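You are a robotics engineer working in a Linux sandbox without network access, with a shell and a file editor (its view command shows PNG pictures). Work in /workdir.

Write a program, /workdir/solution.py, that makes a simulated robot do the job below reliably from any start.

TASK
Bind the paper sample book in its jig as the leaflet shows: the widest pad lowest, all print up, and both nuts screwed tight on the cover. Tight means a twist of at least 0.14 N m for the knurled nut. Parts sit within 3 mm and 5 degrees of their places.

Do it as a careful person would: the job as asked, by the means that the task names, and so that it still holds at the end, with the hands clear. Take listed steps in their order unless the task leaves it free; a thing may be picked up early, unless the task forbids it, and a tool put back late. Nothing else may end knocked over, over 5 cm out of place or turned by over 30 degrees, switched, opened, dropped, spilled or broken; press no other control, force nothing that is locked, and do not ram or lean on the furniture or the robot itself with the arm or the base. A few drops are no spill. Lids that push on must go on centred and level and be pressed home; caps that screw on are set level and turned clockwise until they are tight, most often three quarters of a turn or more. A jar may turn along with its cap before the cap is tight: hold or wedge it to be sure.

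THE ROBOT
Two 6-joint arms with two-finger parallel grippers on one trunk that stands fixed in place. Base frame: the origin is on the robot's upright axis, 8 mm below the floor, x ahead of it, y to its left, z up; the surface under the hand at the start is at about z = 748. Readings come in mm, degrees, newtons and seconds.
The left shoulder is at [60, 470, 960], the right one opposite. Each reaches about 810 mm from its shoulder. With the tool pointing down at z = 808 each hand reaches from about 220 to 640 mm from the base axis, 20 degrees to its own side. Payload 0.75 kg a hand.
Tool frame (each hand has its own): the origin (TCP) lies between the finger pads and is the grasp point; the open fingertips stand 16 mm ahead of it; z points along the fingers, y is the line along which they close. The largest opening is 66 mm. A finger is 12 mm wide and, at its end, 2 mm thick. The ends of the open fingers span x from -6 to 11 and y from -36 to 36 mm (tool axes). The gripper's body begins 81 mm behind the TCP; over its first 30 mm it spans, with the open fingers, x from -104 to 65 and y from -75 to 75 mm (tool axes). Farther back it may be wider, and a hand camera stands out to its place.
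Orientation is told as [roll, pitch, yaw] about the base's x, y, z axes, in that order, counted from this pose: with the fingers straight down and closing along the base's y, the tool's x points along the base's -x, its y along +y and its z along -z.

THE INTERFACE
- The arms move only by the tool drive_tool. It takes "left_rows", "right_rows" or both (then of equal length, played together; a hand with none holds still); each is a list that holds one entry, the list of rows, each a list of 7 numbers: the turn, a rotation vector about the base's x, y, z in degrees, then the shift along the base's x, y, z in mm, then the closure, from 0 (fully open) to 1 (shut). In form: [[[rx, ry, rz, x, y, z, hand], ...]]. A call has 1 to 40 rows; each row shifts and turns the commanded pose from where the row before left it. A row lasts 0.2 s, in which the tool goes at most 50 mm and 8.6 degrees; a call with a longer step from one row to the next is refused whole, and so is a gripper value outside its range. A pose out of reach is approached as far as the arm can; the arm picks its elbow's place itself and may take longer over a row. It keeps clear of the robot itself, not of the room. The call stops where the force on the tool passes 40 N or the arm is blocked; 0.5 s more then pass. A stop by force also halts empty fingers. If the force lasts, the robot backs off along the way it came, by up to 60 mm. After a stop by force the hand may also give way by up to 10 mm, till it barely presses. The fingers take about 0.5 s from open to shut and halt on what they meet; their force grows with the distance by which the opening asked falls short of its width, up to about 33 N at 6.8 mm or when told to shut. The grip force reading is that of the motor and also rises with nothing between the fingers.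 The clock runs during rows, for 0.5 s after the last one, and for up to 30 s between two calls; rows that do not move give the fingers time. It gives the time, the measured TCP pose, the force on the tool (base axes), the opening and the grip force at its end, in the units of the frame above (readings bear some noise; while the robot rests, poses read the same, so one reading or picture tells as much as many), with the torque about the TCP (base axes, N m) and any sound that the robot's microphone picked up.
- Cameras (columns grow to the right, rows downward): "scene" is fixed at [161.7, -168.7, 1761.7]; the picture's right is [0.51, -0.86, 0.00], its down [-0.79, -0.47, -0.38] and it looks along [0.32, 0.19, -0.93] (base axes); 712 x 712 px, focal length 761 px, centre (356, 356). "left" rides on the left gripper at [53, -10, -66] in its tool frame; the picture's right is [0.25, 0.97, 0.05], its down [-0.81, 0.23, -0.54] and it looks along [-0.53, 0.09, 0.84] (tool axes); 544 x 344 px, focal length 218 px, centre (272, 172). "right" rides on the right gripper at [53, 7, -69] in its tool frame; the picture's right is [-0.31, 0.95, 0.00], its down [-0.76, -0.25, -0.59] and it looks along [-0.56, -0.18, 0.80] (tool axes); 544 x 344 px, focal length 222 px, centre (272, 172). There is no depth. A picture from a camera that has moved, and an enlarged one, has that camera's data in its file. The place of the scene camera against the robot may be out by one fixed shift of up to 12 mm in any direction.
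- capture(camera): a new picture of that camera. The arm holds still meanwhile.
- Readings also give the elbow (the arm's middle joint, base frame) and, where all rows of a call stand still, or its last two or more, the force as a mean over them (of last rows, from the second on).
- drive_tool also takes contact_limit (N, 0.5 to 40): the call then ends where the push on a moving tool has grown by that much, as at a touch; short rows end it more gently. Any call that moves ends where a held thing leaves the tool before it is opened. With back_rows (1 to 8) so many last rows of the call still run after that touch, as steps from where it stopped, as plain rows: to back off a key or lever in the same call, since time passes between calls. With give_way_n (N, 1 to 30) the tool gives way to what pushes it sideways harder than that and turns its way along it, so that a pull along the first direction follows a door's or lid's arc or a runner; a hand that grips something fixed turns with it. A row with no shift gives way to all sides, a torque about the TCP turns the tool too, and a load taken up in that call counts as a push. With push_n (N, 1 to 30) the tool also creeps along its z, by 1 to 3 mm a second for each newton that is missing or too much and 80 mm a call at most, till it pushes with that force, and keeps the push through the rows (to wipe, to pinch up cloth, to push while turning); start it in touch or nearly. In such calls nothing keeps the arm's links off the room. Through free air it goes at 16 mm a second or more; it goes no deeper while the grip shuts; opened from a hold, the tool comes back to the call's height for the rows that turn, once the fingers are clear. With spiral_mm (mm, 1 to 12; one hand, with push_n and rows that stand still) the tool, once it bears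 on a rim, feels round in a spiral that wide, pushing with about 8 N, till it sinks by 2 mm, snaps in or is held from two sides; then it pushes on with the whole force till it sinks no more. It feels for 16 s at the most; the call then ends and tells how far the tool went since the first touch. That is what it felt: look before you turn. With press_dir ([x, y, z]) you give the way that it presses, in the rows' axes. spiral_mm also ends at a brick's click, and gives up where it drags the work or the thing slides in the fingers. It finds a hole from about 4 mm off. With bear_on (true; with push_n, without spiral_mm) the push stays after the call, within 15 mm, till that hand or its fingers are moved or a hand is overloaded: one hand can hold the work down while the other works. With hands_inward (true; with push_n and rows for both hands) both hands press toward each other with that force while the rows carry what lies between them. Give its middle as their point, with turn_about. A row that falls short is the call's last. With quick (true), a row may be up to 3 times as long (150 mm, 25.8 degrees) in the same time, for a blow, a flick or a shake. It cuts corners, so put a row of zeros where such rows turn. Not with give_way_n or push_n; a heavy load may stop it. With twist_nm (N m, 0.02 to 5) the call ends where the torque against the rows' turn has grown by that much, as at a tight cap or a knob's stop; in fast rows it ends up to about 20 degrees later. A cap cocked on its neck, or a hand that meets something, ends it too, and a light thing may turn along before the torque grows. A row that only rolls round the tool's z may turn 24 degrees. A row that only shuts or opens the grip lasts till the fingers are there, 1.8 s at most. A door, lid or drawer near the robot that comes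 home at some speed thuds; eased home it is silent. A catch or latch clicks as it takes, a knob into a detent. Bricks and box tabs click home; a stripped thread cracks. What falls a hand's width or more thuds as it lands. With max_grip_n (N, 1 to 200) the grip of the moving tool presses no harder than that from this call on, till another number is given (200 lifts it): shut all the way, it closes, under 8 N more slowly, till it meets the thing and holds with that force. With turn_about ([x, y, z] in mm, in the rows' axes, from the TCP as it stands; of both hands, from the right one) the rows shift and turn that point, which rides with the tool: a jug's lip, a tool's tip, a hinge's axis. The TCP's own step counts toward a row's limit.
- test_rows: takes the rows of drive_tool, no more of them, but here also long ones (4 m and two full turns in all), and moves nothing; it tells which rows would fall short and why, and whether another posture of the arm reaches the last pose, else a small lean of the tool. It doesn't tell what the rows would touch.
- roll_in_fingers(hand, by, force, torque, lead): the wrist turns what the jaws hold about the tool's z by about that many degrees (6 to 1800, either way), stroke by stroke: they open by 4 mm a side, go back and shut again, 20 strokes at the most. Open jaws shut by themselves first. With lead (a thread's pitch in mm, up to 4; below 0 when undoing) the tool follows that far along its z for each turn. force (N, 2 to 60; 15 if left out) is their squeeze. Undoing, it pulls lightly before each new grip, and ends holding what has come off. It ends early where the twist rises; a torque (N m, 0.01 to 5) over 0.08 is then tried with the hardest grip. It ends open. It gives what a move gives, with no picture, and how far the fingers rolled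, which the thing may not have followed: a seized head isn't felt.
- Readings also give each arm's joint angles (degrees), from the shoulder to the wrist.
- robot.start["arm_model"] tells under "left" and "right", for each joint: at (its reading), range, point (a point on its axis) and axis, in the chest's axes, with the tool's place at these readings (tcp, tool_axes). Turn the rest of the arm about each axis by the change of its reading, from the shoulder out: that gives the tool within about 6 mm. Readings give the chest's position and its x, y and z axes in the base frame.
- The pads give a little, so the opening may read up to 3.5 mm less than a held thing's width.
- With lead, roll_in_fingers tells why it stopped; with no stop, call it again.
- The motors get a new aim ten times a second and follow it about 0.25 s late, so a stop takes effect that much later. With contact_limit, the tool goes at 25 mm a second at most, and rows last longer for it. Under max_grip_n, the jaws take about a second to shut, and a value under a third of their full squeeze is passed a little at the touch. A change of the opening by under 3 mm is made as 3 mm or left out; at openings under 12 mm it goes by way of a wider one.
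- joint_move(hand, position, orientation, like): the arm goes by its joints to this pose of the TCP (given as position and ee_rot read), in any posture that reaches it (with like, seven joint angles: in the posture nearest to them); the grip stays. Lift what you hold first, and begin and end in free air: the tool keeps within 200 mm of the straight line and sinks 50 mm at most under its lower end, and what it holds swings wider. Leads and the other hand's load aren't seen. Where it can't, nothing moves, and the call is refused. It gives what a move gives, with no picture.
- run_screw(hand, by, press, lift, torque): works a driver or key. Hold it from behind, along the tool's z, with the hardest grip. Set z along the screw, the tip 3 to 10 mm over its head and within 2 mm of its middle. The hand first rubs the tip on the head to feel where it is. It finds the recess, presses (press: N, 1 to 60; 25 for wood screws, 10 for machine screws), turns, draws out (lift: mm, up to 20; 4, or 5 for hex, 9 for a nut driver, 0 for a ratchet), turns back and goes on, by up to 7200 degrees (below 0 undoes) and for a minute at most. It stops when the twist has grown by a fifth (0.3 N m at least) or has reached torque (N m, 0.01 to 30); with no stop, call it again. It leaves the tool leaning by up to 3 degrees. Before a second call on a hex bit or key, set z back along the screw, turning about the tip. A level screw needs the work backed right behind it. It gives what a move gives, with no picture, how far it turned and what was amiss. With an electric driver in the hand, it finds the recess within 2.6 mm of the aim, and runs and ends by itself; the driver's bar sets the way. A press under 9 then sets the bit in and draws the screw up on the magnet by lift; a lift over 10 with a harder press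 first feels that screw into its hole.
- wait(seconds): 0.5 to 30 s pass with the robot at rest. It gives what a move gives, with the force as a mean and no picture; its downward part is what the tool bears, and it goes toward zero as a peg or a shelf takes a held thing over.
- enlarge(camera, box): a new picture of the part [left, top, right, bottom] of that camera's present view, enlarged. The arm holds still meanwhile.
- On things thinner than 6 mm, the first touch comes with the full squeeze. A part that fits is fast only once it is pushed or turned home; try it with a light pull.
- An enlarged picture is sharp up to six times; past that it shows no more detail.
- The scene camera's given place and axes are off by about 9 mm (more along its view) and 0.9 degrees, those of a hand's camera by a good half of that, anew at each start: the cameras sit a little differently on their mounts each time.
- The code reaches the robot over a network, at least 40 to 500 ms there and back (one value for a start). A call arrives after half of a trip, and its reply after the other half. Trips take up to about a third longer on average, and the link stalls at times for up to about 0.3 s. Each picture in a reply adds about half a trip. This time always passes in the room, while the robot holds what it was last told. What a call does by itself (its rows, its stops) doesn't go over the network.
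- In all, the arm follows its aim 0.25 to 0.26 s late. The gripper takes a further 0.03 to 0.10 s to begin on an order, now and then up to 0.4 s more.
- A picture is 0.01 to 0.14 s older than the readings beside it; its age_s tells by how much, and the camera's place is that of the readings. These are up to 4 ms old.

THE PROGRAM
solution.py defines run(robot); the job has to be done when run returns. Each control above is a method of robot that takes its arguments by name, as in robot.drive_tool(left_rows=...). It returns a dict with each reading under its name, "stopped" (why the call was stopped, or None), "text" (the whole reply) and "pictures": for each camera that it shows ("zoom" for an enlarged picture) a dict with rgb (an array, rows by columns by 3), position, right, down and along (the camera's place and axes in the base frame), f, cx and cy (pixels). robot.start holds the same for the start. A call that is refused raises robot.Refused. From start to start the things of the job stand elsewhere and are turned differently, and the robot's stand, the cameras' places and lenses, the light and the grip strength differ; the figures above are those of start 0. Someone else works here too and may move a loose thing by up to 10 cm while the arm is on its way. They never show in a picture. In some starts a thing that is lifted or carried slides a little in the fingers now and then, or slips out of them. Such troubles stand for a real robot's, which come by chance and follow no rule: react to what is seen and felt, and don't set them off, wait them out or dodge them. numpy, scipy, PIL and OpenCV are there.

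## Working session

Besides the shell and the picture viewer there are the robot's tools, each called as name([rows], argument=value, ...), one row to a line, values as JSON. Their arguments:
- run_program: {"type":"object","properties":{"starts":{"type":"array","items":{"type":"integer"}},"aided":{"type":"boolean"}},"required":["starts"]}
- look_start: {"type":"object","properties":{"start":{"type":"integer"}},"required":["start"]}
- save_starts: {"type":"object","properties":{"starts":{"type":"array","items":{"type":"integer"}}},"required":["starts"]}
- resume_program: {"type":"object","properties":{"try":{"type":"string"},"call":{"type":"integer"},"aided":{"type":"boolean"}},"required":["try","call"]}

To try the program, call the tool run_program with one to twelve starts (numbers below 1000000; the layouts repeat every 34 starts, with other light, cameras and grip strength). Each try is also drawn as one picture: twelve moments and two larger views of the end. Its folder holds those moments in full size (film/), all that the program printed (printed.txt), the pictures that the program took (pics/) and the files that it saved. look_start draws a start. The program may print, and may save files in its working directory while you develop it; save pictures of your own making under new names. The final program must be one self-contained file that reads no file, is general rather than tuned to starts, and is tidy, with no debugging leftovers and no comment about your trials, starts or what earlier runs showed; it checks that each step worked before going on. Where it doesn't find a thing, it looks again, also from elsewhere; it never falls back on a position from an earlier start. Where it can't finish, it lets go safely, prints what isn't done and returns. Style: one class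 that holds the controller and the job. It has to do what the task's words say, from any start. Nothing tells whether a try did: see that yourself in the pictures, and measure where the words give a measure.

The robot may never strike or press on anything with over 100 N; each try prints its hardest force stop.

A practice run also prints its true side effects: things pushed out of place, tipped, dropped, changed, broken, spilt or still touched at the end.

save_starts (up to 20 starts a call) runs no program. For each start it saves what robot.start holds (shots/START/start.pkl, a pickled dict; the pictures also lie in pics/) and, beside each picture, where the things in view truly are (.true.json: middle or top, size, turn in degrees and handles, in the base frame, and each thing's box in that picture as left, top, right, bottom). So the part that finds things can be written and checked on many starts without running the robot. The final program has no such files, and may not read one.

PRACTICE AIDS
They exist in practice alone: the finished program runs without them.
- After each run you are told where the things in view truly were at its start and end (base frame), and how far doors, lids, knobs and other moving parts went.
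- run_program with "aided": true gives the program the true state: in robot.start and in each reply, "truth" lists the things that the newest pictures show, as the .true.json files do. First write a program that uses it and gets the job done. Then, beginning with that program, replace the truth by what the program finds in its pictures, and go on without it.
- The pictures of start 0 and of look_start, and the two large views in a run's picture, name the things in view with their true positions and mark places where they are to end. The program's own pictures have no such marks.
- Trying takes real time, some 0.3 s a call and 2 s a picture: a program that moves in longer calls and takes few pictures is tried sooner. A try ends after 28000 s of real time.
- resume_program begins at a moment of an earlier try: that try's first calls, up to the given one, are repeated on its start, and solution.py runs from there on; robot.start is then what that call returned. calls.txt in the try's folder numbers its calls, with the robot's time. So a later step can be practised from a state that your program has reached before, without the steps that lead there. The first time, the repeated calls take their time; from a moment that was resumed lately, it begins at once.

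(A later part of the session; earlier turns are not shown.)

```bash
cd /workdir && cat src/dev.txt; cat src/g_bind.py; cat exp/bluec.py; cat replay.py; ls runs | tail -5
```

```text
# ======== practice only ========
import pickle, time, traceback
from PIL import Image
np.set_printoptions(precision=2,suppress=True,linewidth=220)
REC=[]; LOG=[None]
def strip(r): return {**r,'pictures':{c:{k:v for k,v in p.items() if k!='rgb'} for c,p in r['pictures'].items()}}
def log(*a): print(*a,file=LOG[0],flush=True)
class Spy:
    def __init__(s,robot):
        s.r=robot; s.start=robot.start; s.Refused=robot.Refused; s.n=0; s.truth={}; s.last=robot.start; s.note(robot.start)
    def note(s,r):
        for t in r.get('truth') or []:
            s.truth[(t['name'],t['size'][1]) if t['name']!='knurled nut' else (t['name'],round(t['centre'][0]/30),round(t['centre'][1]/30))]=t
    def __getattr__(s,n):
        def f(**k):
            r=getattr(s.r,n)(**k); s.n+=1; s.note(r); REC.append((n,k,strip(r)))
            if 'left_position' in r:
                s.last=r
                x=[l for l in r['text'].split('\n') if l and not l.startswith(('left_','right_','chest','clock','left joints','right joints','stops so far','stopped in'))]
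                if x or r['stopped']: log('   !!',s.n,n,r['stopped'],x)
            return r
        return f
def P(b,*a): log('[%d %.0fs]'%(b.robot.n,b.robot.last['clock']),*a)
_fit=BookBinder.fit; NF=[0]
def overlay(b,model,place,views,name,reach,colour=None):
    ims=[]
    for v,c in views:
        im=cv2.resize((v.rgb*np.where(v.free>0,1,.7)[...,None]+np.where(v.free>0,0,40)[...,None]*np.array([1,0,0])).astype(np.uint8),None,fx=2,fy=2,interpolation=cv2.INTER_CUBIC); L=inv(c)@place
        for S in filter(len,model(inv(L)[:3,3])):
            m=b.match_edges(v,L,S,reach,colour)
            for Q,col in((b.pixels(v,apply(L,S[:,3])),(255,0,255)),(b.pixels(v,apply(L,S[:,0])),(255,0,0)),(m[m[:,7]>0,3:5],(0,255,0))):
                for p in Q:
                    if np.abs(p).max()<3000: cv2.circle(im,(int((p[0]*2+.5)*16),int((p[1]*2+.5)*16)),22,col,-1,cv2.LINE_AA,4)
        ims.append(im)
    Image.fromarray(np.hstack(ims)).save(name,quality=88)
def fit(b,model,guess,doubt,views,reaches,colour=None):
    r=_fit(b,model,guess,doubt,views,reaches,colour); NF[0]+=1
    who=[f.name for f in traceback.extract_stack(limit=5)[:-1] if f.name not in('<genexpr>','g','glance')][-1]
    if who in('measure_nut','stray_nut','measure') and r.share<.6: return r
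    kind='brass' if getattr(model,'__name__','')=='nut_edges' else None
    if who not in QUIET or r.share<.65:
        P(b,'  fit',NF[0],who,'share %.2f hits %d'%(r.share,r.hits),'moved',to_vector(inv(guess)@r.pose))
    return r
QUIET={'sight_jig','find_fingers','straddle'}
BookBinder.fit=fit
def savemap(b,name):
    M=inv(np.array([[1,.5,1/3],[-1,.5,1/3],[0,-1,1/3]])); im=np.exp((np.where(b.map>8,-9,b.map)+[-.13,-.22,4.75])@M)-6; im[b.map[...,0]>8]=(255,0,255)
    im=np.ascontiguousarray(np.clip(im,0,255).astype(np.uint8)); im=cv2.resize(im,None,fx=2,fy=2)
    px=lambda Q:(((Q[:,:2]-MAP_ORIGIN)/MAP_CELL*2+.5)[:,::-1]).astype(np.int32)
    if b.leaflet: cv2.polylines(im,[px(apply(b.leaflet.pose,[[-b.leaflet.width/2,0,0],[b.leaflet.width/2,0,0]]))],False,(255,255,255),2)
    for k in SIZES:
        f=b.spot(k,count=4 if k=='brass' else 2); log('   ',k,[(round(float(s),2),T[:2,3].round().tolist()) for s,T in f])
        for s,T in f[:2 if k=='brass' else 1]: cv2.polylines(im,[px(apply(T,np.array([[-1,-1,0],[1,-1,0],[1,1,0],[-1,1,0]])*SIZES[k]*b.scale/2))],True,(255,0,0),1)
    Image.fromarray(im[::-1,::-1]).save(name)
_survey=BookBinder.survey
def survey(b,*a,**k):
    _survey(b,*a,**k); P(b,'survey; leaflet',b.leaflet and (to_vector(b.leaflet.pose),b.leaflet.width)); savemap(b,'map%04d.png'%b.robot.n)
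BookBinder.survey=survey
def report(b):
    P(b,'jig',to_vector(b.jig),'len %.2f table %.1f'%(b.scale*160,b.table))
    for a in b.arms:
        E=[]
        for s in b.sightings:
            if s.arm is a:
                T=s.jig.copy(); T[:3,3]*=b.scale/s.scale; E.append(to_vector(inv(b.jig)@b.camera(s)@T))
        log('   ',a.name,len(E),'off',a.offsets,'base',to_vector(a.base),'mount',to_vector(inv(a.finger_fit)@a.mount_error),'rms',np.sqrt(np.mean(np.square(E),0)) if E else '')
def dump(b):
    pickle.dump({k:v for k,v in b.__dict__.items() if k!='robot' and not callable(v)},open('state%04d.pkl'%b.robot.n,'wb'))
def restore(b,f):
    b.__dict__.update(pickle.load(open(f,'rb')))
    for a in b.arms:
        if not hasattr(a,'doubt'): a.doubt=np.diag(COMMAND_DOUBT**2)*4
def run(robot):
    LOG[0]=open('log.txt','w'); REC.append(('start',{},robot.start))
    t=time.process_time()
    if 'RESUME' in globals():
        b=BookBinder.__new__(BookBinder); b.robot=Spy(robot); b.robot.n=RESUME[1]; b.robot.last={'clock':0}
        restore(b,'/workdir/runs/%s/state%04d.pkl'%RESUME)
    else: b=BookBinder(Spy(robot))
    try: main(b)
    except Exception as e: traceback.print_exc(file=LOG[0]); print('EXC',repr(e))
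    pickle.dump(REC,open('rec.pkl','wb'))
    P(b,'end cpu %.0f'%(time.process_time()-t))
def safe(f,*a,**k):
    try: f(*a,**k)
    except Exception as e: log('HookError',repr(e))
def trace(name,before=None,after=None):
    f=getattr(BookBinder,name)
    def g(b,*a,**k):
        if before: safe(before,b,*a,**k)
        r=f(b,*a,**k)
        if after: safe(after,b,r,*a,**k)
        return r
    setattr(BookBinder,name,g)
SEAT=[None]
def gdesc(G): return 'lean %.0f e %.0f flip %d'%(np.degrees(np.arcsin(G[2,0])),apply(G,FINGERTIP)[0],G[0,0]<0)
trace('plan',after=lambda b,r,kind,place,seat:P(b,'PLAN',kind,to_vector(place),r.take.arm.name,gdesc(r.take.grasp),'cost %.2f'%r.cost,'direct' if r.direct else to_vector(r.goal)))
trace('pick',after=lambda b,r,kind,take:P(b,'PICK',kind,r,take.arm.opening,to_vector(take.grasp@take.arm.held.pose) if r else ''))
trace('thread',before=lambda b,arm,seat:SEAT.__setitem__(0,seat),after=lambda b,r,arm,seat:P(b,'ENGAGED',r))
trace('sight_posts',after=lambda b,r,arm,seat:(SEAT.__setitem__(0,r),P(b,'POSTS',to_vector(inv(seat)@r))))
trace('touch_cover',before=lambda b,arm,seat:SEAT.__setitem__(0,None),after=lambda b,r,arm,seat:r is None or P(b,'TOUCH %.1f'%(r-seat)[2,3]))
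trace('slide_down',after=lambda b,r,arm,seat:P(b,'SLID %.1f'%b.hole_height(arm,seat)))
def _sp(b,r,view,tip):
    P(b,'POST',r)
    im=np.clip(view.rgb,0,255).astype(np.uint8).copy()
    for p in b.pixels(view,apply(inv(b.camera(view)),b.circle_edges(tip+(0 if r is None else np.r_[r,0]),1.5*b.scale,0,10)[:,0])): cv2.circle(im,(int(np.clip(p[0],-99,999)*16),int(np.clip(p[1],-99,999)*16)),14,(255,0,0),-1,cv2.LINE_AA,4)
    Image.fromarray(im).save('f%04d_post%s.jpg'%(b.robot.n,'_none'*(r is None)))
trace('spot_post',after=_sp)
trace('let_go',before=lambda b,arm:SEAT.__setitem__(0,None))
def _drv(b,r,arm,*a,**k):
    if SEAT[0] is not None and arm.held:
        H=apply(inv(SEAT[0])@b.tool(arm)@arm.held.pose,b.holes(arm.held.kind))-b.holes(arm.held.kind)-Z*(POST_TOP-b.stack)*b.scale
        P(b,'     holes',H.ravel(),'lag2 %.2f Fz %.1f'%((arm.joints-arm.command)[1],b.robot.last[arm.name+'_force'][2]),'lower' if 'nudge' in [f.name for f in traceback.extract_stack(limit=6)] else 'follow')
trace('drive',after=_drv)

def nuts(b): return [(t['centre'],t['yaw']) for t in b.robot.last.get('truth') or [] if t['name']=='knurled nut']
NUT=[None,[]]
def _drv2(b,r,arm,*a,**k):
    who=[f.name for f in traceback.extract_stack(limit=6)]
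    if 'turn_nut' in who and (who[2]=='follow' or who[2]=='spread' and not len(a[0])) and 'line' not in who and 'cross' not in who and 'straddle' not in who and 'lower' not in who:
        T=NUT[0]; c=apply(T[0],FINGERTIP); e=apply(b.tool(arm),FINGERTIP)-c
        NUT[1].append('[%.1f %.1f %.1f F%.0f T%.2f]'%(*e,arm.force,arm.torque))
trace('drive',after=_drv2)
def _t0(b,arm,nut,hold,*a,**k): NUT[:]=nut@hold,[]
trace('straddle',after=lambda b,r,arm,nut,grasp:(NUT[1].append('seen %s'%(None if r is None else (r-nut)[:3,3].round(1))),r is None or NUT.__setitem__(0,[r@grasp])))
trace('turn_nut',before=_t0,after=lambda b,r,arm,nut,tools,step,*a,**k:P(b,'TURN',arm.name[0]+'C'*len(k),'lean %.0f n %d step %d'%(np.degrees(np.arccos(-tools[0][2,2]*.999999)),len(tools),step),'T',*['%.0f'%(100*t) for t in r],'|',*NUT[1]))
trace('draw_nearer',after=lambda b,r,kind,place:P(b,'DRAWN',kind))
trace('check_seat',after=lambda b,r,arm,kind,post=0.:P(b,'SEAT',kind,None if r is None else to_vector(inv(b.seat(kind,post))@r)))
trace('prepare',after=lambda b,r:(report(b),dump(b)))
trace('add',after=lambda b,r,k:(P(b,'ADDED',k),dump(b)))
trace('fasten',after=lambda b,r,k:(P(b,'FASTENED',k),dump(b)))
trace('tighten',before=lambda b,nut,n:P(b,'TIGHTEN',nut.post,n),after=lambda b,r,nut,n:P(b,'TIGHT idle %.3f'%np.median(nut.idle)))
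trace('withdraw',before=lambda b:(P(b,'WITHDRAW'),dump(b)))
trace('set_aside',before=lambda b,arm,*a:(SEAT.__setitem__(0,None),P(b,'ASIDE',arm.held.kind)))
trace('slide_down',before=lambda b,arm,seat:P(b,'SLIDING'))
trace('plan_righting',after=lambda b,r,nut:P(b,'FLIP','tilt %.0f'%np.degrees(np.arccos(nut[2,2])),nut[:3,3],r.arm.name,'lean %.0f rest %.0f cost %.1f'%(np.degrees(np.arccos(-(r.place@r.grasp)[2,2]*.99999)),np.degrees(np.arccos(r.rest[2,2]*.99999)),r.cost)))
trace('inspect',after=lambda b,r,kind,place:kind!='brass' or P(b,'NUT',None if r is None else (apply(r,Z*7*b.scale),'tilt %.0f'%np.degrees(np.arccos(r[2,2]*.99999))),[(t['centre'],t.get('tilt')) for t in REC[-1][2].get('truth') or [] if t['name']=='knurled nut']))
trace('hand_over',before=lambda b,g,t,gr:P(b,'HANDING',g.held.kind,g.name),after=lambda b,r,g,t,gr:P(b,'HANDED',r is t,to_vector(gr@r.held.pose)))
trace('turn_over',after=lambda b,r,kind,place:P(b,'FLIP',kind,None if r is None else (r[:3,3],round(r[2,2],2))))
    # ---- Binding ----

    def seat(self, kind, post=0.0):
        """Where a part belongs on the stack, or a nut on its post."""
        return self.jig @ pose(np.array([post, POST_Y, self.stack]) * self.scale - self.holes(kind).mean(0))

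    def lookout(self, arm, start, tips):
        """A pose close to this one from which the camera sees the posts' tips past the fingers and their load."""
        view, lens = self.look(arm), inv(arm.mount @ arm.mount_error)
        self.blank(view, view.free, apply(lens @ arm.held.pose, self.outline(arm.held.kind)))
        window = cv2.distanceTransform(view.free, cv2.DIST_L2, 3)

        def cost(tool):
            seen = np.minimum(self.sample(window, self.pixels(view, apply(lens @ inv(tool), tips))) / 15, 1)
            cramped = min(self.clearance(apply(tool, BODY))) < 12
            return norm(tool - start) / 100 + self.strain(arm, tool) / 2 - 2 * np.mean(seen ** 2) + 9 * cramped

        sideways = range(-60, 61, 12)
        return min((pose(shift) @ start for shift in grid(sideways, sideways, (24, 45, 70))), key=cost)

    def spot_post(self, view, tip):
        """How far beside this place a view shows a post's chamfered tip, or None if it does not."""
        camera, radius = self.camera(view), POST_RADIUS * self.scale
        eye, neck = camera[:3, 3] - tip, -Z * CHAMFER * self.scale
        ring, across = self.circle_edges(neck, radius, 0.25, 24), unit(np.cross(Z, eye))
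        top = self.circle_edges(0 * Z, radius + neck[2], 0.25, 24)
        sides = [edge(radius * out + neck, radius * out - 7 * Z, -0.25 * out, 6) for out in (-across, across)]
        edges = np.vstack([top, ring[ring[:, 0, :2] @ eye[:2] < 0], *sides])
        shifts = grid(*[np.arange(-3.5, 3.55, 0.1)] * 2, (0,))
        inner, outer = (self.sample(view.rgb, self.pixels(view, apply(inv(camera), tip + shifts[:, None] + points)))
                        for points in (edges[:, 2], 2 * edges[:, 0] - edges[:, 2]))
        score = np.log(4 + norm(inner - outer, axis=2)).mean(1)
        best = shifts[score.argmax()]
        rival = score[norm(shifts - best, axis=1) > 0.7].max()
        return best[:2] if score.max() > max(np.median(score) + 0.95, rival + 0.2) else None

    def sight_posts(self, arm, seat):
        """Corrects a seat by where the hand that holds the thing for it sees the posts."""
        above = seat @ pose(Z * (POST_TOP - self.stack) * self.scale)
        tips = apply(above, self.holes(arm.held.kind))
        self.travel(arm, self.lookout(arm, above @ inv(arm.held.pose), tips), CARRY_HEIGHT)
        slopes, shifts = [np.diag([0.05, 0.05, 0.3, 0.3])], [np.zeros(4)]
        for tip in tips:
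            view = self.look(arm, tip[None], 28)
            shift, ray = self.spot_post(view, tip), tip - self.camera(view)[:3, 3]
            if shift is not None:
                slopes.append(np.c_[np.eye(3, 2), -ray / ray[2], np.radians(np.cross(Z, tip - seat[:3, 3]))][:2])
                shifts.append(shift)
        *shift, yaw = np.linalg.lstsq(np.vstack(slopes), np.concatenate(shifts), rcond=None)[0]
        return pose(shift) @ seat @ turned(Z, yaw)

    def view_book(self, arm, points):
        """Looks at these points of the book from two sides."""
        arm.closure, views = 0.0, []
        for _ in range(2):
            self.visit(arm, apply(self.jig @ pose(15 * Z), self.outline("wood")), 215, unlike=views)
            self.sight_jig(self.look(arm, apply(self.jig, self.outline("wood"))), self.jig, (3, 1.5, 1), 0.6)
            views.append(self.look(arm, points, 8))
        return [(view, self.camera(view)) for view in views]

    def grip_serves(self, arm, seat, slack=0.0):
        """Whether the hand still holds its thing, which may have slid, so that it can bring it to a seat."""
        if not self.holds(arm):
            return False
        self.measure_held(arm, slack)
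        return self.strain(arm, seat @ inv(arm.held.pose)) < np.inf

    def touch_cover(self, arm, seat):
        """Corrects the height of a nut's seat by touching the cover with the held nut; None if it cannot."""
        beside = pose(-24 * self.jig[:3, 0] * np.sign((inv(self.jig) @ seat)[0, 3])) @ seat
        self.travel(arm, pose(30 * Z) @ beside @ inv(arm.held.pose), CARRY_HEIGHT)
        if not self.grip_serves(arm, beside):
            return None
        self.line(arm, pose(14 * Z) @ beside @ inv(arm.held.pose))
        self.lower(arm, pose(-6 * Z) @ beside @ inv(arm.held.pose), press=TOUCH)
        seat = pose(Z * self.hole_height(arm, seat)) @ seat if self.grip_serves(arm, seat) else None
        self.line(arm, pose(28 * Z) @ self.tool(arm))
        return seat

    def hole_offsets(self, arm, seat):
        """How far the held thing's holes are from their places in a seat."""
        holes = self.holes(arm.held.kind)
        return apply(inv(seat) @ self.tool(arm) @ arm.held.pose, holes) - holes

    def hole_height(self, arm, seat):
        return self.hole_offsets(arm, seat)[:, 2].max()

    def threaded(self, arm, seat):
        """Whether the posts are in the held thing's holes."""
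        depth = (POST_TOP - self.stack) * self.scale - self.hole_height(arm, seat)
        return (self.holds(arm) and depth > (1.0 if arm.held.kind == "brass" else 3.5)
                and norm(self.hole_offsets(arm, seat)[:, :2], axis=1).max() < 6)

    @staticmethod
    def scatter(tries):
        """Aims that spiral outward from try to try."""
        return pose(apply(turned(Z, 137.5 * tries), X * 0.3 * np.sqrt(tries)))

    def thread(self, arm, seat):
        """Puts the held thing over the posts, and a part down onto the stack; tells whether that worked."""
        held, tips = arm.held, (POST_TOP - self.stack) * self.scale
        nut = held.kind == "brass"
        for tries in range(12):
            if tries % 3 == 0:
                aim = self.touch_cover(arm, seat) if nut else seat
                if aim is None:
                    return False
                aim = self.sight_posts(arm, aim)
            self.line(arm, pose(Z * (tips + 24)) @ aim @ inv(held.pose))
            if not self.grip_serves(arm, aim, NUT_SLACK * nut):
                return False
            goal = pose(Z * tips) @ aim @ self.scatter(tries) @ inv(held.pose)
            self.line(arm, pose(15 * Z) @ goal)
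            self.lower(arm, pose(4 * Z) @ goal)
            for _ in range(4):
                if norm((self.tool(arm) - goal)[:2, 3]) > 0.9:
                    self.nudge(arm, goal, 0 * Z)
            self.lower(arm, pose(-6 * Z) @ goal, press=TOUCH)
            self.measure_held(arm, NUT_SLACK * nut)
            if not nut:
                self.slide_down(arm, aim)
            elif not self.threaded(arm, aim):  # Turning backward helps a nut on, and keeps the thread from catching it.
                self.follow(arm, [self.solve(arm, self.tool(arm) @ held.pose @ turned(Z, 8) @ inv(held.pose))], 1.0)
            if self.threaded(arm, aim):
                return True
            if nut:
                self.line(arm, self.tool(arm) @ held.pose @ pose(4 * Z, 16 * Z) @ inv(held.pose))
            self.line(arm, pose(22 * Z) @ self.tool(arm))
        return False

    def slide_down(self, arm, seat):
        """Takes the held part down the posts, level and easing it past where it sticks, till it or a finger lands."""
        misses, blocked, enough = 0, False, 1.8 if arm.held.kind == "dark" else 3.5
        for _ in range(30):
            left = min(self.hole_height(arm, seat), apply(inv(seat) @ self.tool(arm), FINGER)[:, 2].min() + 2)
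            cramped = self.strain(arm, seat @ inv(arm.held.pose)) == np.inf
            if left < min(enough + misses / 5, 3.5) or cramped or not self.threaded(arm, seat):
                return
            misses += blocked
            goal = seat @ self.scatter(misses) @ inv(arm.held.pose)
            height = (self.tool(arm) - goal)[2, 3]
            if blocked:
                self.line(arm, pose(Z * (height + 5)) @ goal)
            blocked = self.lower(arm, pose(Z * max(height - 7, -1)) @ goal) > 0.5 or height < 0
            self.measure_held(arm)

    def put_on(self, kind, post=0.0):
        """Puts a thing over the posts; gives its pose as seen afterwards."""
        place = None
        for _ in range(7):
            arm, seat = self.fetch(kind, self.seat(kind, post), place)
            if self.thread(arm, seat) or not self.holds(arm):
                self.let_go(arm)
                found = self.check_seat(arm, kind, post)
                if found is not None:
                    return found
                place = self.stray_nut(arm) if kind == "brass" else None
            else:
                self.missed.append(seat @ inv(arm.held.pose))
                place = self.set_aside(arm)
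        raise RuntimeError(f"the {NAMES[kind]} does not go onto the posts")

    def check_seat(self, arm, kind, post=0.0):
        """The pose of a thing that lies or hangs on the posts, or None if it is not there."""
        seat, holes, tips = self.seat(kind, post), self.holes(kind), (POST_TOP - self.stack) * self.scale
        guesses = [seat @ pose(Z * rise) for rise in np.arange(3 * (kind == "brass"), tips - 4, 6)]
        views = self.view_book(arm, np.vstack([apply(guess, self.outline(kind)) for guess in guesses]))
        found = max((self.fit(self.model(kind), guess, self.freedom(kind) * (2, 2, 4, 3, 3, 2), views, (5, 3, 2, 1))
                     for guess in guesses), key=lambda found: found.hits)
        offsets = apply(inv(seat) @ found.pose, holes) - holes - Z * tips / 2
        on_posts = (np.abs(offsets) < (3.5, 3.5, tips / 2 + 2)).all() and found.pose[2, 2] > 0.97
        sure = found.share > 0.5 if kind == "brass" else found.share > 0.65 and self.shows_part(kind, found.pose, views)
        return found.pose if on_posts and sure else None

    def shows_part(self, kind, place, views):
        """Whether the views show a part's colour at its place; the layer beneath has nearly the same edges."""
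        face = apply(place, grid(*[np.linspace(-0.35, 0.35, 9)] * 2, (1,)) * SIZES[kind] * self.scale)
        colours = [self.sample(view.rgb, self.pixels(view, apply(inv(camera), face))) for view, camera in views]
        tint = np.median(self.tint(np.vstack(colours)), 0) - views[0][0].arm.table_tint
        return self.likeness(tint, kind) > self.likeness(tint, PARTS[PARTS.index(kind) - 1])

    def stray_nut(self, arm):
        """The pose of a nut that stands loose on the cover, or None."""
        points = grid(range(-72, 73, 6), range(0, 25, 6), (COVER_TOP,)) * self.scale
        views = self.view_book(arm, apply(self.jig, np.vstack([point + self.outline("brass") for point in points])))
        fits = [self.fit(self.nut_edges, self.jig @ pose(point), (5, 5, 1, 1, 1, 0.01), views, (5, 3, 1.5, 1))
                for point in points]
        loose = [found for found in fits if all(norm((found.pose - nut.pose)[:2, 3]) > 9 for nut in self.nuts)]
        found = max(loose, key=lambda found: found.share)
        return found.pose if found.share > 0.6 else None

    def add(self, kind):
        """Puts a pad or the cover on the stack, gripping it anew as long as it hangs on the posts."""
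        found = None
        for _ in range(8):
            found = self.put_on(kind) if found is None else found
            seat = self.seat(kind)
            if apply(inv(seat) @ found, self.holes(kind))[:, 2].max() < (2 if kind == "dark" else 3.2):
                self.stack += SIZES[kind][2]
                return
            take = min(self.options(kind, found, True), key=lambda option: option.cost)
            if self.grip(kind, take):
                self.slide_down(take.arm, seat)
                self.let_go(take.arm)
            found = self.check_seat(take.arm, kind)
        raise RuntimeError(f"the {NAMES[kind]} does not go down the posts")

    # ---- Screwing ----

    def longest_stroke(self, seat):
        """The arm that can turn a nut farthest in one grip, and its grasps in the nut's seat, clockwise."""
        choices = []
        for arm, lean in product(self.arms, range(0, 41, 5)):
            grasp = self.grasp("brass", 0, -lean, 0)
            hold = np.array([turned(Z, -yaw) @ grasp for yaw in range(0, 720, YAW_STEP)])
            easy = [self.strain(arm, tool) < 1 and self.solve(arm, tool)[2] > STEADY_ELBOW
                    and min(self.clearance(apply(tool, BODY))) > 15 for tool in seat @ pose(10 * Z) @ hold]
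            choices += [(2.5 * lean - len(hold[run]) * YAW_STEP, arm, hold[run])
                        for run in ndimage.find_objects(ndimage.label(easy)[0]) if len(hold[run]) >= 10]
        if not choices:
            raise RuntimeError("a post cannot be reached")
        return min(choices, key=COST)[1:]

    def straddle(self, arm, nut, grasp):
        """Sets the open fingers on both sides of a nut on its post; gives its pose as seen, or None."""
        arm.closure = 1 - (SIZES["brass"][1] * self.scale + 14) / FULL_OPENING
        for _ in range(4):
            self.travel(arm, pose(24 * Z) @ nut @ grasp)
            seen = self.glance(arm, "brass", nut, (3, 3, 0.2, 0.05, 0.05, 1), (5, 3, 1.5, 1))
            if seen is not None:
                tool = seen @ grasp
                self.line(arm, pose(13 * Z) @ tool)
                if -4 < self.lower(arm, pose(0.5 * Z) @ tool, 3.5) < 1 and norm((self.tool(arm) - tool)[:2, 3]) < 2.2:
                    return seen
        return None

    def turn_nut(self, arm, nut, hold, step, limit=np.inf, clamp=False):
        """Grips a nut and turns it through these grasps, so many at a time; gives the twists.

        It ends early where the twist passes the limit or the fingers slide off their place.
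        With clamp, the fingertips bear on the cover and press the stack together meanwhile.
        """
        nut = self.straddle(arm, nut, hold[0])
        if nut is None:
            return []
        closure, twists, shift = arm.closure, [], np.zeros(3)
        if clamp:
            self.spread(arm, SIZES["brass"][1] * self.scale + 5)
            self.lower(arm, pose(-12 * Z) @ nut @ hold[0], press=TOUCH)
        self.spread(arm, 0)
        held = inv(self.tool(arm)) @ nut
        held[1, 3] = 0
        tools = nut @ hold[1:] @ inv(held @ hold[0])
        for part in np.split(tools, range(step, len(tools), step)) if self.holds(arm, "brass") else ():
            free = self.follow(arm, [self.solve(arm, pose(shift) @ tool) for tool in part], PRESS)
            twists.append(-arm.torque / part[-1][2, 2])
            drift = (self.tool(arm) - part[-1]) @ held[:, 3]
            shift[:2] -= drift[:2] / 2
            if not (free and twists[-1] < limit and norm(drift[:2]) < 3.5 and -4 < drift[2] < 2
                    and self.holds(arm, "brass")):
                break
        arm.closure = closure
        self.follow(arm, [arm.joints], PRESS / 4)
        return twists

    def tighten(self, nut, readings):
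        """Runs a nut down in long strokes and tries it in short ones, till so many readings show it to be tight.

        Gives the nut's place and the hardest twist that it has borne there.
        """
        twists, firm = [], []
        for _ in range(14):
            place = self.seat("brass", nut.post)
            place[:3, 3], height = nut.pose[:3, 3], nut.pose[2, 3] - place[2, 3]
            if len(firm) >= readings and height < NUT_SEATED:
                return place, max(firm)
            for _ in range(5):
                if max(twists, default=0) > SEATING_TWIST:
                    twists = self.turn_nut(nut.arm, place, nut.short, 1)
                    if height < NUT_SEATED:
                        firm += [twist for twist in np.subtract(twists, np.median(nut.idle)) if twist > FIRM_TWIST]
                else:
                    step = 5 if height > 1.3 else 3
                    twists = self.turn_nut(nut.arm, place, nut.long, step, SEATING_TWIST)
                    nut.idle += twists
                    down = np.clip(height, 0, PITCH * min(len(twists) * step, len(nut.long)) * YAW_STEP / 360)
                    place, height = pose(-Z * down) @ place, height - down
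                if not twists or len(firm) >= readings:
                    break
            self.line(nut.arm, pose(40 * Z) @ self.tool(nut.arm))
            nut.pose = self.check_seat(nut.arm, "brass", nut.post)
            if nut.pose is None:
                raise RuntimeError(f"the {nut.side} nut is no longer in its place")
        raise RuntimeError(f"the {nut.side} nut does not get tight")

    def fasten(self, side):
        """Sets a nut on a post and screws it down, at last against the clamped stack."""
        post = POSTS[side]
        nut = Record(side=side, post=post, pose=self.put_on("brass", post), idle=[])
        nut.arm, nut.long = self.longest_stroke(self.seat("brass", post))
        nut.short = nut.long[min(len(nut.long) // 2 - 1, len(nut.long) - 10):][:10]
        place, _ = self.tighten(nut, 2)
        for _ in range(3):
            self.turn_nut(nut.arm, place, nut.short, 1, clamp=True)
        self.line(nut.arm, pose(45 * Z) @ self.tool(nut.arm))
        self.nuts.append(nut)

    def try_nuts(self):
        """Tightening one nut may ease the other, so both are tried at the end."""
        for nut in reversed(self.nuts):
            _, twist = self.tighten(nut, FIRM_READINGS)
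            print(f"The {nut.side} nut sits on the cover and bears {twist:.2f} N m.")

import sys,json,glob,pickle; sys.path.insert(0,'/workdir')
from core import *
np.set_printoptions(precision=2,suppress=True)
out=[]
for d in glob.glob('/workdir/shots/*'):
    try: T=json.load(open(d+'/pics/000_scene.true.json'))['things']; p=pickle.load(open(d+'/start.pkl','rb'))['pictures']['scene']
    except Exception: continue
    B=[t for t in T if t['name']=='sample pad' and t['size'][1]/t['size'][0]>.335]
    if not B: continue
    t=B[0]; F=inv(BookBinder.picture_pose(p))@pose(t['centre'],Z*t['yaw']); v=Record(focal=p['f'],centre=np.array([p['cx'],p['cy']])); im=np.asarray(p['rgb'],np.float32)
    def med(P):
        c=BookBinder.tint(BookBinder.sample(im,BookBinder.pixels(v,apply(F,P)))); ok=(c[:,1]<-.03)&(c[:,2]>3.9); return np.median(c[ok],0) if ok.mean()>.3 else None
    a=med(grid(range(-40,41,4),range(-8,9,2),(5,))); b=med(grid(range(-100,101,5),(-80,-70,-60,60,70,80),(-5,)))
    if a is not None and b is not None: out.append((norm((a-b)/(.07,.09,.22)),d.split('/')[-1],a-b))
print(len(out))
for o in sorted(out,key=COST)[:18]: print('%.1f'%o[0],o[1],int(o[1])%34,o[2])
"""replay.py run [n]: feeds a run's recorded replies to solution.py's code offline (in /tmp/rp)."""
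import sys,os,glob,pickle,json,numpy as np
from PIL import Image
class End(BaseException): pass
class Replay:
    class Refused(Exception): pass
    def __init__(s,run,n=10**9):
        s.R=pickle.load(open(run+'/rec.pkl','rb')); s.start=s.R[0][2]; s.i=0; s.n=n
        s.F=[f for f in sorted(glob.glob(run+'/pics/*.png'),key=lambda f:int(f.split('/')[-1].split('_')[0])) if int(f.split('/')[-1].split('_')[0])]
    def __getattr__(s,name):
        def f(**k):
            s.i+=1
            if s.i>=min(len(s.R),s.n+1) or s.R[s.i][0]!=name: raise End(s.i)
            r=s.R[s.i][2]
            for p in r['pictures'].values():
                while not np.allclose(json.load(open(s.F[0][:-3]+'json'))['position'],p['position'],atol=.2): s.F.pop(0)
                p['rgb']=np.array(Image.open(s.F.pop(0)).convert('RGB'))
            return r
        return f
def replay(run,n=10**9):
    run=os.path.abspath(run); sys.path.insert(0,'/workdir'); import solution as S
    D=os.environ.get('RP','/tmp/rp'); os.system('rm -rf %s; mkdir -p %s'%(D,D)); os.chdir(D); S.LOG[0]=open('log.txt','w'); b=S.BookBinder(S.Spy(Replay(run,n))); b.views=[]
    look=b.look
    def lk(*a,**k): v=look(*a,**k); v.n=b.robot.n; b.views.append(v); return v
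    b.look=lk; S.dump=lambda b:None
    try: S.main(b)
    except End as e: print('replay ended at',e)
    return S,b
if __name__=='__main__': replay(sys.argv[1],*map(int,sys.argv[2:]))
063_start355
063_start356
063_start357
063_start358
063_start359
```

```bash
cd /workdir && ls runs/063_start349 | head -20; ls runs/063_start349/pics/*.png | wc -l; cat runs/063_start349/printed.txt; ls runs/063_start349/pics/*.png | xargs -n1 basename | tr '\n' ' '; cat src/e_cal.py; cat mont.py; cat summ.py
```

```text
calls.txt
film
film.png
pics
printed.txt
solution.py
208
Stopped: the blue pad was not found. Not done: adding the blue pad, adding the green pad, adding the yellow pad, adding the pink pad, adding the front cover, fastening the left nut, fastening the right nut, trying both nuts.
000_left.png 000_right.png 000_scene.png 004_left.png 007_left.png 009_left.png 010_zoom.png 013_left.png 014_zoom.png 017_left.png 018_zoom.png 020_left.png 022_zoom.png 025_left.png 026_zoom.png 030_left.png 031_zoom.png 034_left.png 035_zoom.png 038_left.png 039_zoom.png 045_right.png 047_right.png 050_right.png 051_zoom.png 054_right.png 055_zoom.png 058_right.png 059_zoom.png 062_right.png 063_zoom.png 067_right.png 068_zoom.png 071_right.png 072_zoom.png 074_right.png 075_zoom.png 078_right.png 079_zoom.png 082_right.png 084_right.png 086_right.png 089_right.png 091_right.png 095_left.png 097_left.png 100_left.png 102_left.png 104_left.png 107_left.png 111_right.png 113_right.png 114_zoom.png 116_zoom.png 119_right.png 120_zoom.png 122_zoom.png 124_right.png 125_zoom.png 128_zoom.png 131_left.png 134_left.png 135_zoom.png 137_zoom.png 139_left.png 140_zoom.png 142_zoom.png 145_left.png 146_zoom.png 148_zoom.png 150_left.png 151_zoom.png 154_zoom.png 156_left.png 158_left.png 161_left.png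 163_left.png 165_left.png 167_left.png 171_right.png 173_right.png 175_right.png 177_right.png 180_right.png 183_left.png 187_right.png 190_left.png 194_right.png 195_zoom.png 197_zoom.png 199_right.png 200_zoom.png 202_zoom.png 205_right.png 206_zoom.png 208_zoom.png 211_left.png 212_zoom.png 214_zoom.png 217_left.png 218_zoom.png 220_zoom.png 222_left.png 223_zoom.png 225_zoom.png 227_left.png 228_zoom.png 230_zoom.png 233_left.png 234_zoom.png 236_zoom.png 238_left.png 239_zoom.png 241_zoom.png 243_left.png 244_zoom.png 247_zoom.png 249_left.png 251_left.png 254_right.png 255_zoom.png 257_zoom.png 260_right.png 261_zoom.png 263_zoom.png 265_right.png 267_right.png 269_right.png 271_right.png 274_right.png 276_right.png 279_left.png 281_left.png 283_left.png 286_left.png 288_left.png 290_left.png 293_right.png 297_left.png 300_right.png 301_zoom.png 303_zoom.png 305_right.png 306_zoom.png 308_zoom.png 310_right.png 311_zoom.png 314_zoom.png 317_left.png 318_zoom.png 320_zoom.png 322_left.png 323_zoom.png 325_zoom.png 327_left.png 328_zoom.png 330_zoom.png 333_left.png 334_zoom.png 336_zoom.png 338_left.png 339_zoom.png 341_zoom.png 343_left.png 344_zoom.png 346_zoom.png 348_left.png 349_zoom.png 351_zoom.png 354_left.png 355_zoom.png 357_zoom.png 359_left.png 361_left.png 363_left.png 364_zoom.png 366_zoom.png 368_left.png 369_zoom.png 371_zoom.png 373_left.png 375_zoom.png 377_zoom.png 379_left.png 380_zoom.png 382_zoom.png 384_left.png 385_zoom.png 387_zoom.png 389_left.png 390_zoom.png 392_zoom.png 395_left.png 396_zoom.png 398_zoom.png 400_left.png 401_zoom.png 403_zoom.png 405_left.png 407_left.png 408_zoom.png 410_zoom.png 412_left.png 414_left.png 417_left.png 418_zoom.png 420_zoom.png 422_left.png     # ---- Edge models ----

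    @staticmethod
    def finger_edges():
        """The edges of the open fingers in the tool's frame."""
        edges = np.vstack([edge((-2.1, 33.2, 14.2), (-17.2, 37.3, -28.8), 4 * X, 20),
                           edge((0.1, 33, 16.1), (6.7, 33, 16.1), -6 * Z, 10),
                           edge((8.65, 36.15, 14.2), (13.3, 45.15, -7.8), -3 * X, 12)])
        return np.vstack([edges, edges * [1, -1, 1]])

    @staticmethod
    def slab_edges(eye, size, top, rounding):
        """The upper edges of a box as seen from the eye, with the sides that show."""
        edges = []
        for (out, along), sign in product(((X, Y), (Y, X)), (-1, 1)):
            half, length, out = out @ size / 2, along @ size / 2 - 3, out * sign
            side_shows = eye @ out > half
            core = out * (half - rounding) + Z * (top - size[2] + rounding if side_shows else top - rounding)
            grazed = unit(np.cross(along, eye - core))
            limb = core + rounding * grazed * np.sign(grazed @ (out - Z if side_shows else out + Z))
            upper = out * (half - 0.3 * rounding) + Z * (top - 0.3 * rounding) if side_shows else limb
            edges.append(edge(upper - along * length, upper + along * length, -4 * out,
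                              int(length / 2.5) + 6, limb - upper))
        return np.vstack(edges)

    @staticmethod
    def circle_edges(middle, radius, inward, count, side=0 * Z, eye=0 * Z):
        """Samples of a level circle's edge, with its side where that faces the eye."""
        angles = np.linspace(0, 2 * np.pi, count, endpoint=False)[:, None]
        out = np.cos(angles) * X + np.sin(angles) * Y
        points = middle + radius * out
        side_shows = ((eye - points) * out).sum(1, keepdims=True) > 0
        return np.stack([points, points + 0.1 * np.cross(Z, out), points - inward * out,
                         points + side * side_shows], 1)

    def holes(self, kind):
        """The middles of a part's holes in its lower face."""
        if kind == "brass":
            return np.zeros((1, 3))
        return grid((-POST_X, POST_X), (SIZES[kind][1] / 2 - HOLE_INSET,), (0,)) * self.scale

    def overturned(self, kind):
        """The frame that a part seems to have from its other face."""
        return pose(Z * SIZES[kind][2] * self.scale, Y * 180)

    def outline(self, kind):
        """Points that span a thing."""
        return grid(np.linspace(-0.5, 0.5, 9), (-0.5, 0, 0.5), (0, 1)) * SIZES.get(kind, PLATE) * self.scale

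    def nut_edges(self, eye):
        """A nut is a knurled head on a hub; it shows its top, its flank or its underside."""
        radius, hub, bore, top, head = self.scale * np.array([SIZES["brass"][0] / 2 - 0.15, NUT_HUB, NUT_BORE,
                                                              SIZES["brass"][2], NUT_HEAD])
        sight = unit(eye - Z * (top - head / 2))
        if sight[2] > 0.35:
            mouth = self.circle_edges(0 * Z, bore, 0, 24)
            mouth[:, 2, 2] += 0.35 * top
            through = mouth[:, 0] + (eye - mouth[:, 0]) * top / eye[2]
            return [*np.split(self.circle_edges(Z * top, radius, 1.5, 48, -Z * head, eye), 8),
                    *np.split(self.circle_edges(Z * top, bore, -1.5, 24), 4),
                    mouth[norm(through[:, :2], axis=1) < bore - 0.6]]
        if sight[2] < -0.35:
            return [*np.split(self.circle_edges(Z * (top - head), radius, 1.0, 48, Z * head, eye), 8),
                    *np.split(self.circle_edges(0 * Z, hub, 1.5, 24), 4),
                    *np.split(self.circle_edges(0 * Z, bore, -1.5, 12), 2)]
        edges, across = [], unit(np.cross(Z, sight))
        for reach, end, length in ((radius, top, -head), (radius, top - head, head), (hub, 0, top - head)):
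            ring = self.circle_edges(Z * end, reach, 0, int(4 * reach))
            ring[:, 2, 2] += np.sign(length) * 1.5
            edges += np.array_split(ring[ring[:, 0, :2] @ sight[:2] > 0.3 * reach], 3)
        return edges + [edge(out * radius + Z * (top - head + 1), out * radius + Z * (top - 1), -1.5 * out, 12)
                        for out in (-across, across)]

    def model(self, kind, holes=True):
        """The function that gives a thing's edges, in groups of one colour, as seen from a place in its frame."""
        size = np.array(SIZES.get(kind, PLATE)) * self.scale

        def slab(eye):
            rings = [self.circle_edges(hole + Z * size[2], HOLE_RADIUS * self.scale, -2.5, 20)
                     for hole in self.holes(kind)]
            return [np.vstack([self.slab_edges(eye, size, size[2], 0.4)] + rings * holes)]

        return {"wood": lambda eye: [self.slab_edges(eye, size, 0, 1.0)], "brass": self.nut_edges}.get(kind, slab)

    # ---- Calibration ----

    def find_fingers(self, arm, views):
        """Measures how the camera truly sits on the hand from where the open fingers show."""
        edges = apply(inv(arm.mount), self.finger_edges())
        views = [(self.unmasked(view), np.eye(4)) for view in views]
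        found = self.fit(lambda eye: [edges], np.eye(4), (4, 4, 7, 0.2, 0.2, 0.2), views,
                         (12, 8, 4, 3, 2, 1, 0.6), colour=np.percentile(arm.wide.rgb, 12, (0, 1)))
        if found.share < 0.5:
            raise RuntimeError(f"the {arm.name} camera does not show the fingers")
        arm.mount_error = arm.finger_fit = inv(found.pose)

    def sight_jig(self, view, guess, reaches, share):
        """Measures the jig's plate in a view and, if that much of it fits, calibrates with it."""
        camera = self.camera(view)
        doubt = np.array([1.5, 1.5, 1.5, 0.25, 0.25, 0.3]) * reaches[0]
        found = self.fit(self.model("wood"), guess, doubt, [(view, camera)], reaches)
        if found.share < share or found.hits < 85:
            return False
        spread = 4 * inv(found.information + 1e-4 * np.eye(6)) + np.diag(np.square([0.15] * 3 + [0.05] * 3))
        self.sightings.append(Record(arm=view.arm, joints=view.joints, jig=inv(camera) @ found.pose,
                                     scale=self.scale, weight=np.linalg.cholesky(inv(spread)).T))
        self.jig = found.pose if self.jig is None else self.jig
        self.adjust()
        return True

    def seek_jig(self, arm, again=False):
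        """Looks for the jig without trusting the arm's calibration; again means from over it, too, if need be."""
        view = self.look(arm)
        arm.window = cv2.distanceTransform(view.free, cv2.DIST_L2, 3)
        self.map[:] = UNSEEN
        self.chart(view)
        near, reach = ((470, 0), 260) if self.jig is None else (self.jig[:2, 3], 60)
        guess = self.spot("wood", near, reach)[0][1] @ pose(Z * PLATE[2])
        plate = apply(guess, self.outline("wood"))
        if self.sight_jig(self.look(arm, plate), guess, (12, 9, 6, 4, 2, 1), 0.72):
            return True
        return again and self.visit(arm, plate, 280) and self.seek_jig(arm)

    def calibrate(self, arm):
        """Finds the fingers and the jig, then looks at the jig in postures that differ widely."""
        places = [pose((x, -arm.side * y, self.table + 270), Y * 180)
                  for x, y in ((330, 300), (370, 70), (320, 150), (430, 140), (300, 10))]
        views = [arm.wide]
        for place in places[:2]:
            self.travel(arm, place, 160.0)
            views.append(self.look(arm))
        self.find_fingers(arm, views)
        if not any(self.travel(arm, place, 160.0) and self.seek_jig(arm, True) for place in places[1:]):
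            raise RuntimeError("the jig was not found")
        plate = apply(self.jig, self.outline("wood"))
        postures = np.array([self.solve(arm, tool) for distance in (225, 280)
                             for _, tool in self.viewpoints(arm, plate, distance)])
        used, missing = [arm.joints], 7
        while missing:
            if len(used) > 16:
                raise RuntimeError("the jig could not be measured")
            for _ in range(missing):
                apart = norm((postures[:, None] - used) * [2, 1, 0.7, 1.3, 1.3, 0.6], axis=2).min(1)
                used.append(postures[apart.argmax()])
            tour = used[-missing:]
            while tour:
                nearest = norm(tour - arm.joints, axis=1).argmin()
                self.cross(arm, tour.pop(nearest), 120.0)
                missing -= self.seek_jig(arm)

    def adjust(self):
        """Finds the jig's pose, the things' scale and the arms' errors that explain all sightings."""
        def misfit(values):
            self.jig, self.scale = pose(values[:3], Z * values[3]), values[4] / 100
            errors = [np.full(6, (self.scale - 0.96) / 0.08)]
            for arm, own in zip(self.arms, values[5:].reshape(2, 3, 6)):
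                arm.offsets, arm.base = own[0], from_vector(own[1])
                arm.mount_error = arm.finger_fit @ from_vector(own[2])
                errors += list(own / CALIBRATION_DOUBT)
            for sighting in self.sightings:
                seen = sighting.jig.copy()
                seen[:3, 3] *= self.scale / sighting.scale
                errors.append(sighting.weight @ to_vector(inv(self.jig) @ self.camera(sighting) @ seen))
            return np.array(errors)

        values = np.r_[self.jig[:3, 3], to_vector(self.jig)[5], 100 * self.scale]
        for arm in self.arms:
            values = np.r_[values, arm.offsets, to_vector(arm.base), to_vector(inv(arm.finger_fit) @ arm.mount_error)]
        for tolerance in (1000, 20, 8, 4, 3):
            error = misfit(values)
            weight = 1 / np.hypot(1, norm(error, axis=1, keepdims=True) / tolerance)
            weight[:-len(self.sightings)] = 1
            slope = [(weight * (misfit(values + step) - error)).ravel() / 0.01 for step in 0.01 * np.eye(len(values))]
            values = values - np.linalg.lstsq(np.transpose(slope), (weight * error).ravel(), rcond=None)[0]
        misfit(values)
        self.table = self.jig[2, 3] - PLATE[2] * self.scale

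import sys,glob
from PIL import Image, ImageDraw
def mont(files,out,cols=3,w=None):
    ims=[Image.open(f).convert('RGB') if isinstance(f,str) else Image.fromarray(f) for f in files]
    w=w or ims[0].width
    ims=[i.resize((w,int(i.height*w/i.width)),Image.LANCZOS) for i in ims]
    h=max(i.height for i in ims); rows=(len(ims)+cols-1)//cols
    W=Image.new('RGB',(cols*w,rows*h))
    for k,i in enumerate(ims):
        if isinstance(files[k],str): ImageDraw.Draw(i).text((3,3),files[k].split('/')[-1],fill=(255,255,0))
        W.paste(i,((k%cols)*w,(k//cols)*h))
    W.save(out)
if __name__=='__main__':
    mont(sys.argv[4:],sys.argv[1],int(sys.argv[2]),int(sys.argv[3]))
"""summ.py NNN : one line of events per run"""
import sys,glob,re
for d in sorted(glob.glob('/workdir/runs/%s_*'%sys.argv[1]),key=lambda d:int(d.split('start')[1])):
    try: L=open(d+'/log.txt').read().split('\n')
    except OSError: print(d,'no log'); continue
    o=[]; n0=0; turns=0; bad=0; pk=[]
    for l in L:
        m=re.match(r'\[(\d+) (\d+)s\] +(\w+)(.*)',l)
        if '!!' in l: o.append('!!'+l.split()[1])
        if 'Error' in l: o.append(l[:60])
        if not m: continue
        n,w,r=int(m[1]),m[3],m[4].split()
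        if w=='PLAN': o.append('| '+r[0][:2]+' '+re.search(r'(left|right) lean (\S+)',l).expand(r'\1')[0]+re.search(r'lean (\S+)',l)[1]+('' if 'direct' in l else '*'))
        if w=='PICK':
            n0=n
            if r[1]=='False': o.append('MISS@%d'%n)
        if w=='SLIDING' or w=='ENGAGED' and n>n0: o.append('e%d'%(n-n0)); n0=n
        if w=='ENGAGED' and r[0]!='True': o.append('LOST@%d'%n)
        if w in('ASIDE','FLIP','TAMP','RESEAT'): o.append('%s@%d'%(w,n))
        if w=='DRAWN': o.append('DRAWN@%d'%n)
        if w=='SLID': o.append('s%d'%(n-n0)); n0=n
        if w=='SEAT' and r[1]=='None': o.append('NOSEAT@%d'%n)
        if w=='survey' and len(o): o.append('SURVEY@%d'%n)
        if w=='TURN':
            turns+=1; T=[int(x) for x in l.split(' T ')[1].split('|')[0].split()] if ' T ' in l else []; bad+=not T; pk+=T
        if w=='FASTENED': o.append('t%d/%d pk%d OK'%(turns,bad,sorted(pk)[-3])); turns=bad=0; pk=[]
    print(d.split('start')[1],*o,*(['t%d/%d'%(turns,bad)] if turns else []),L[-2][:14])
```

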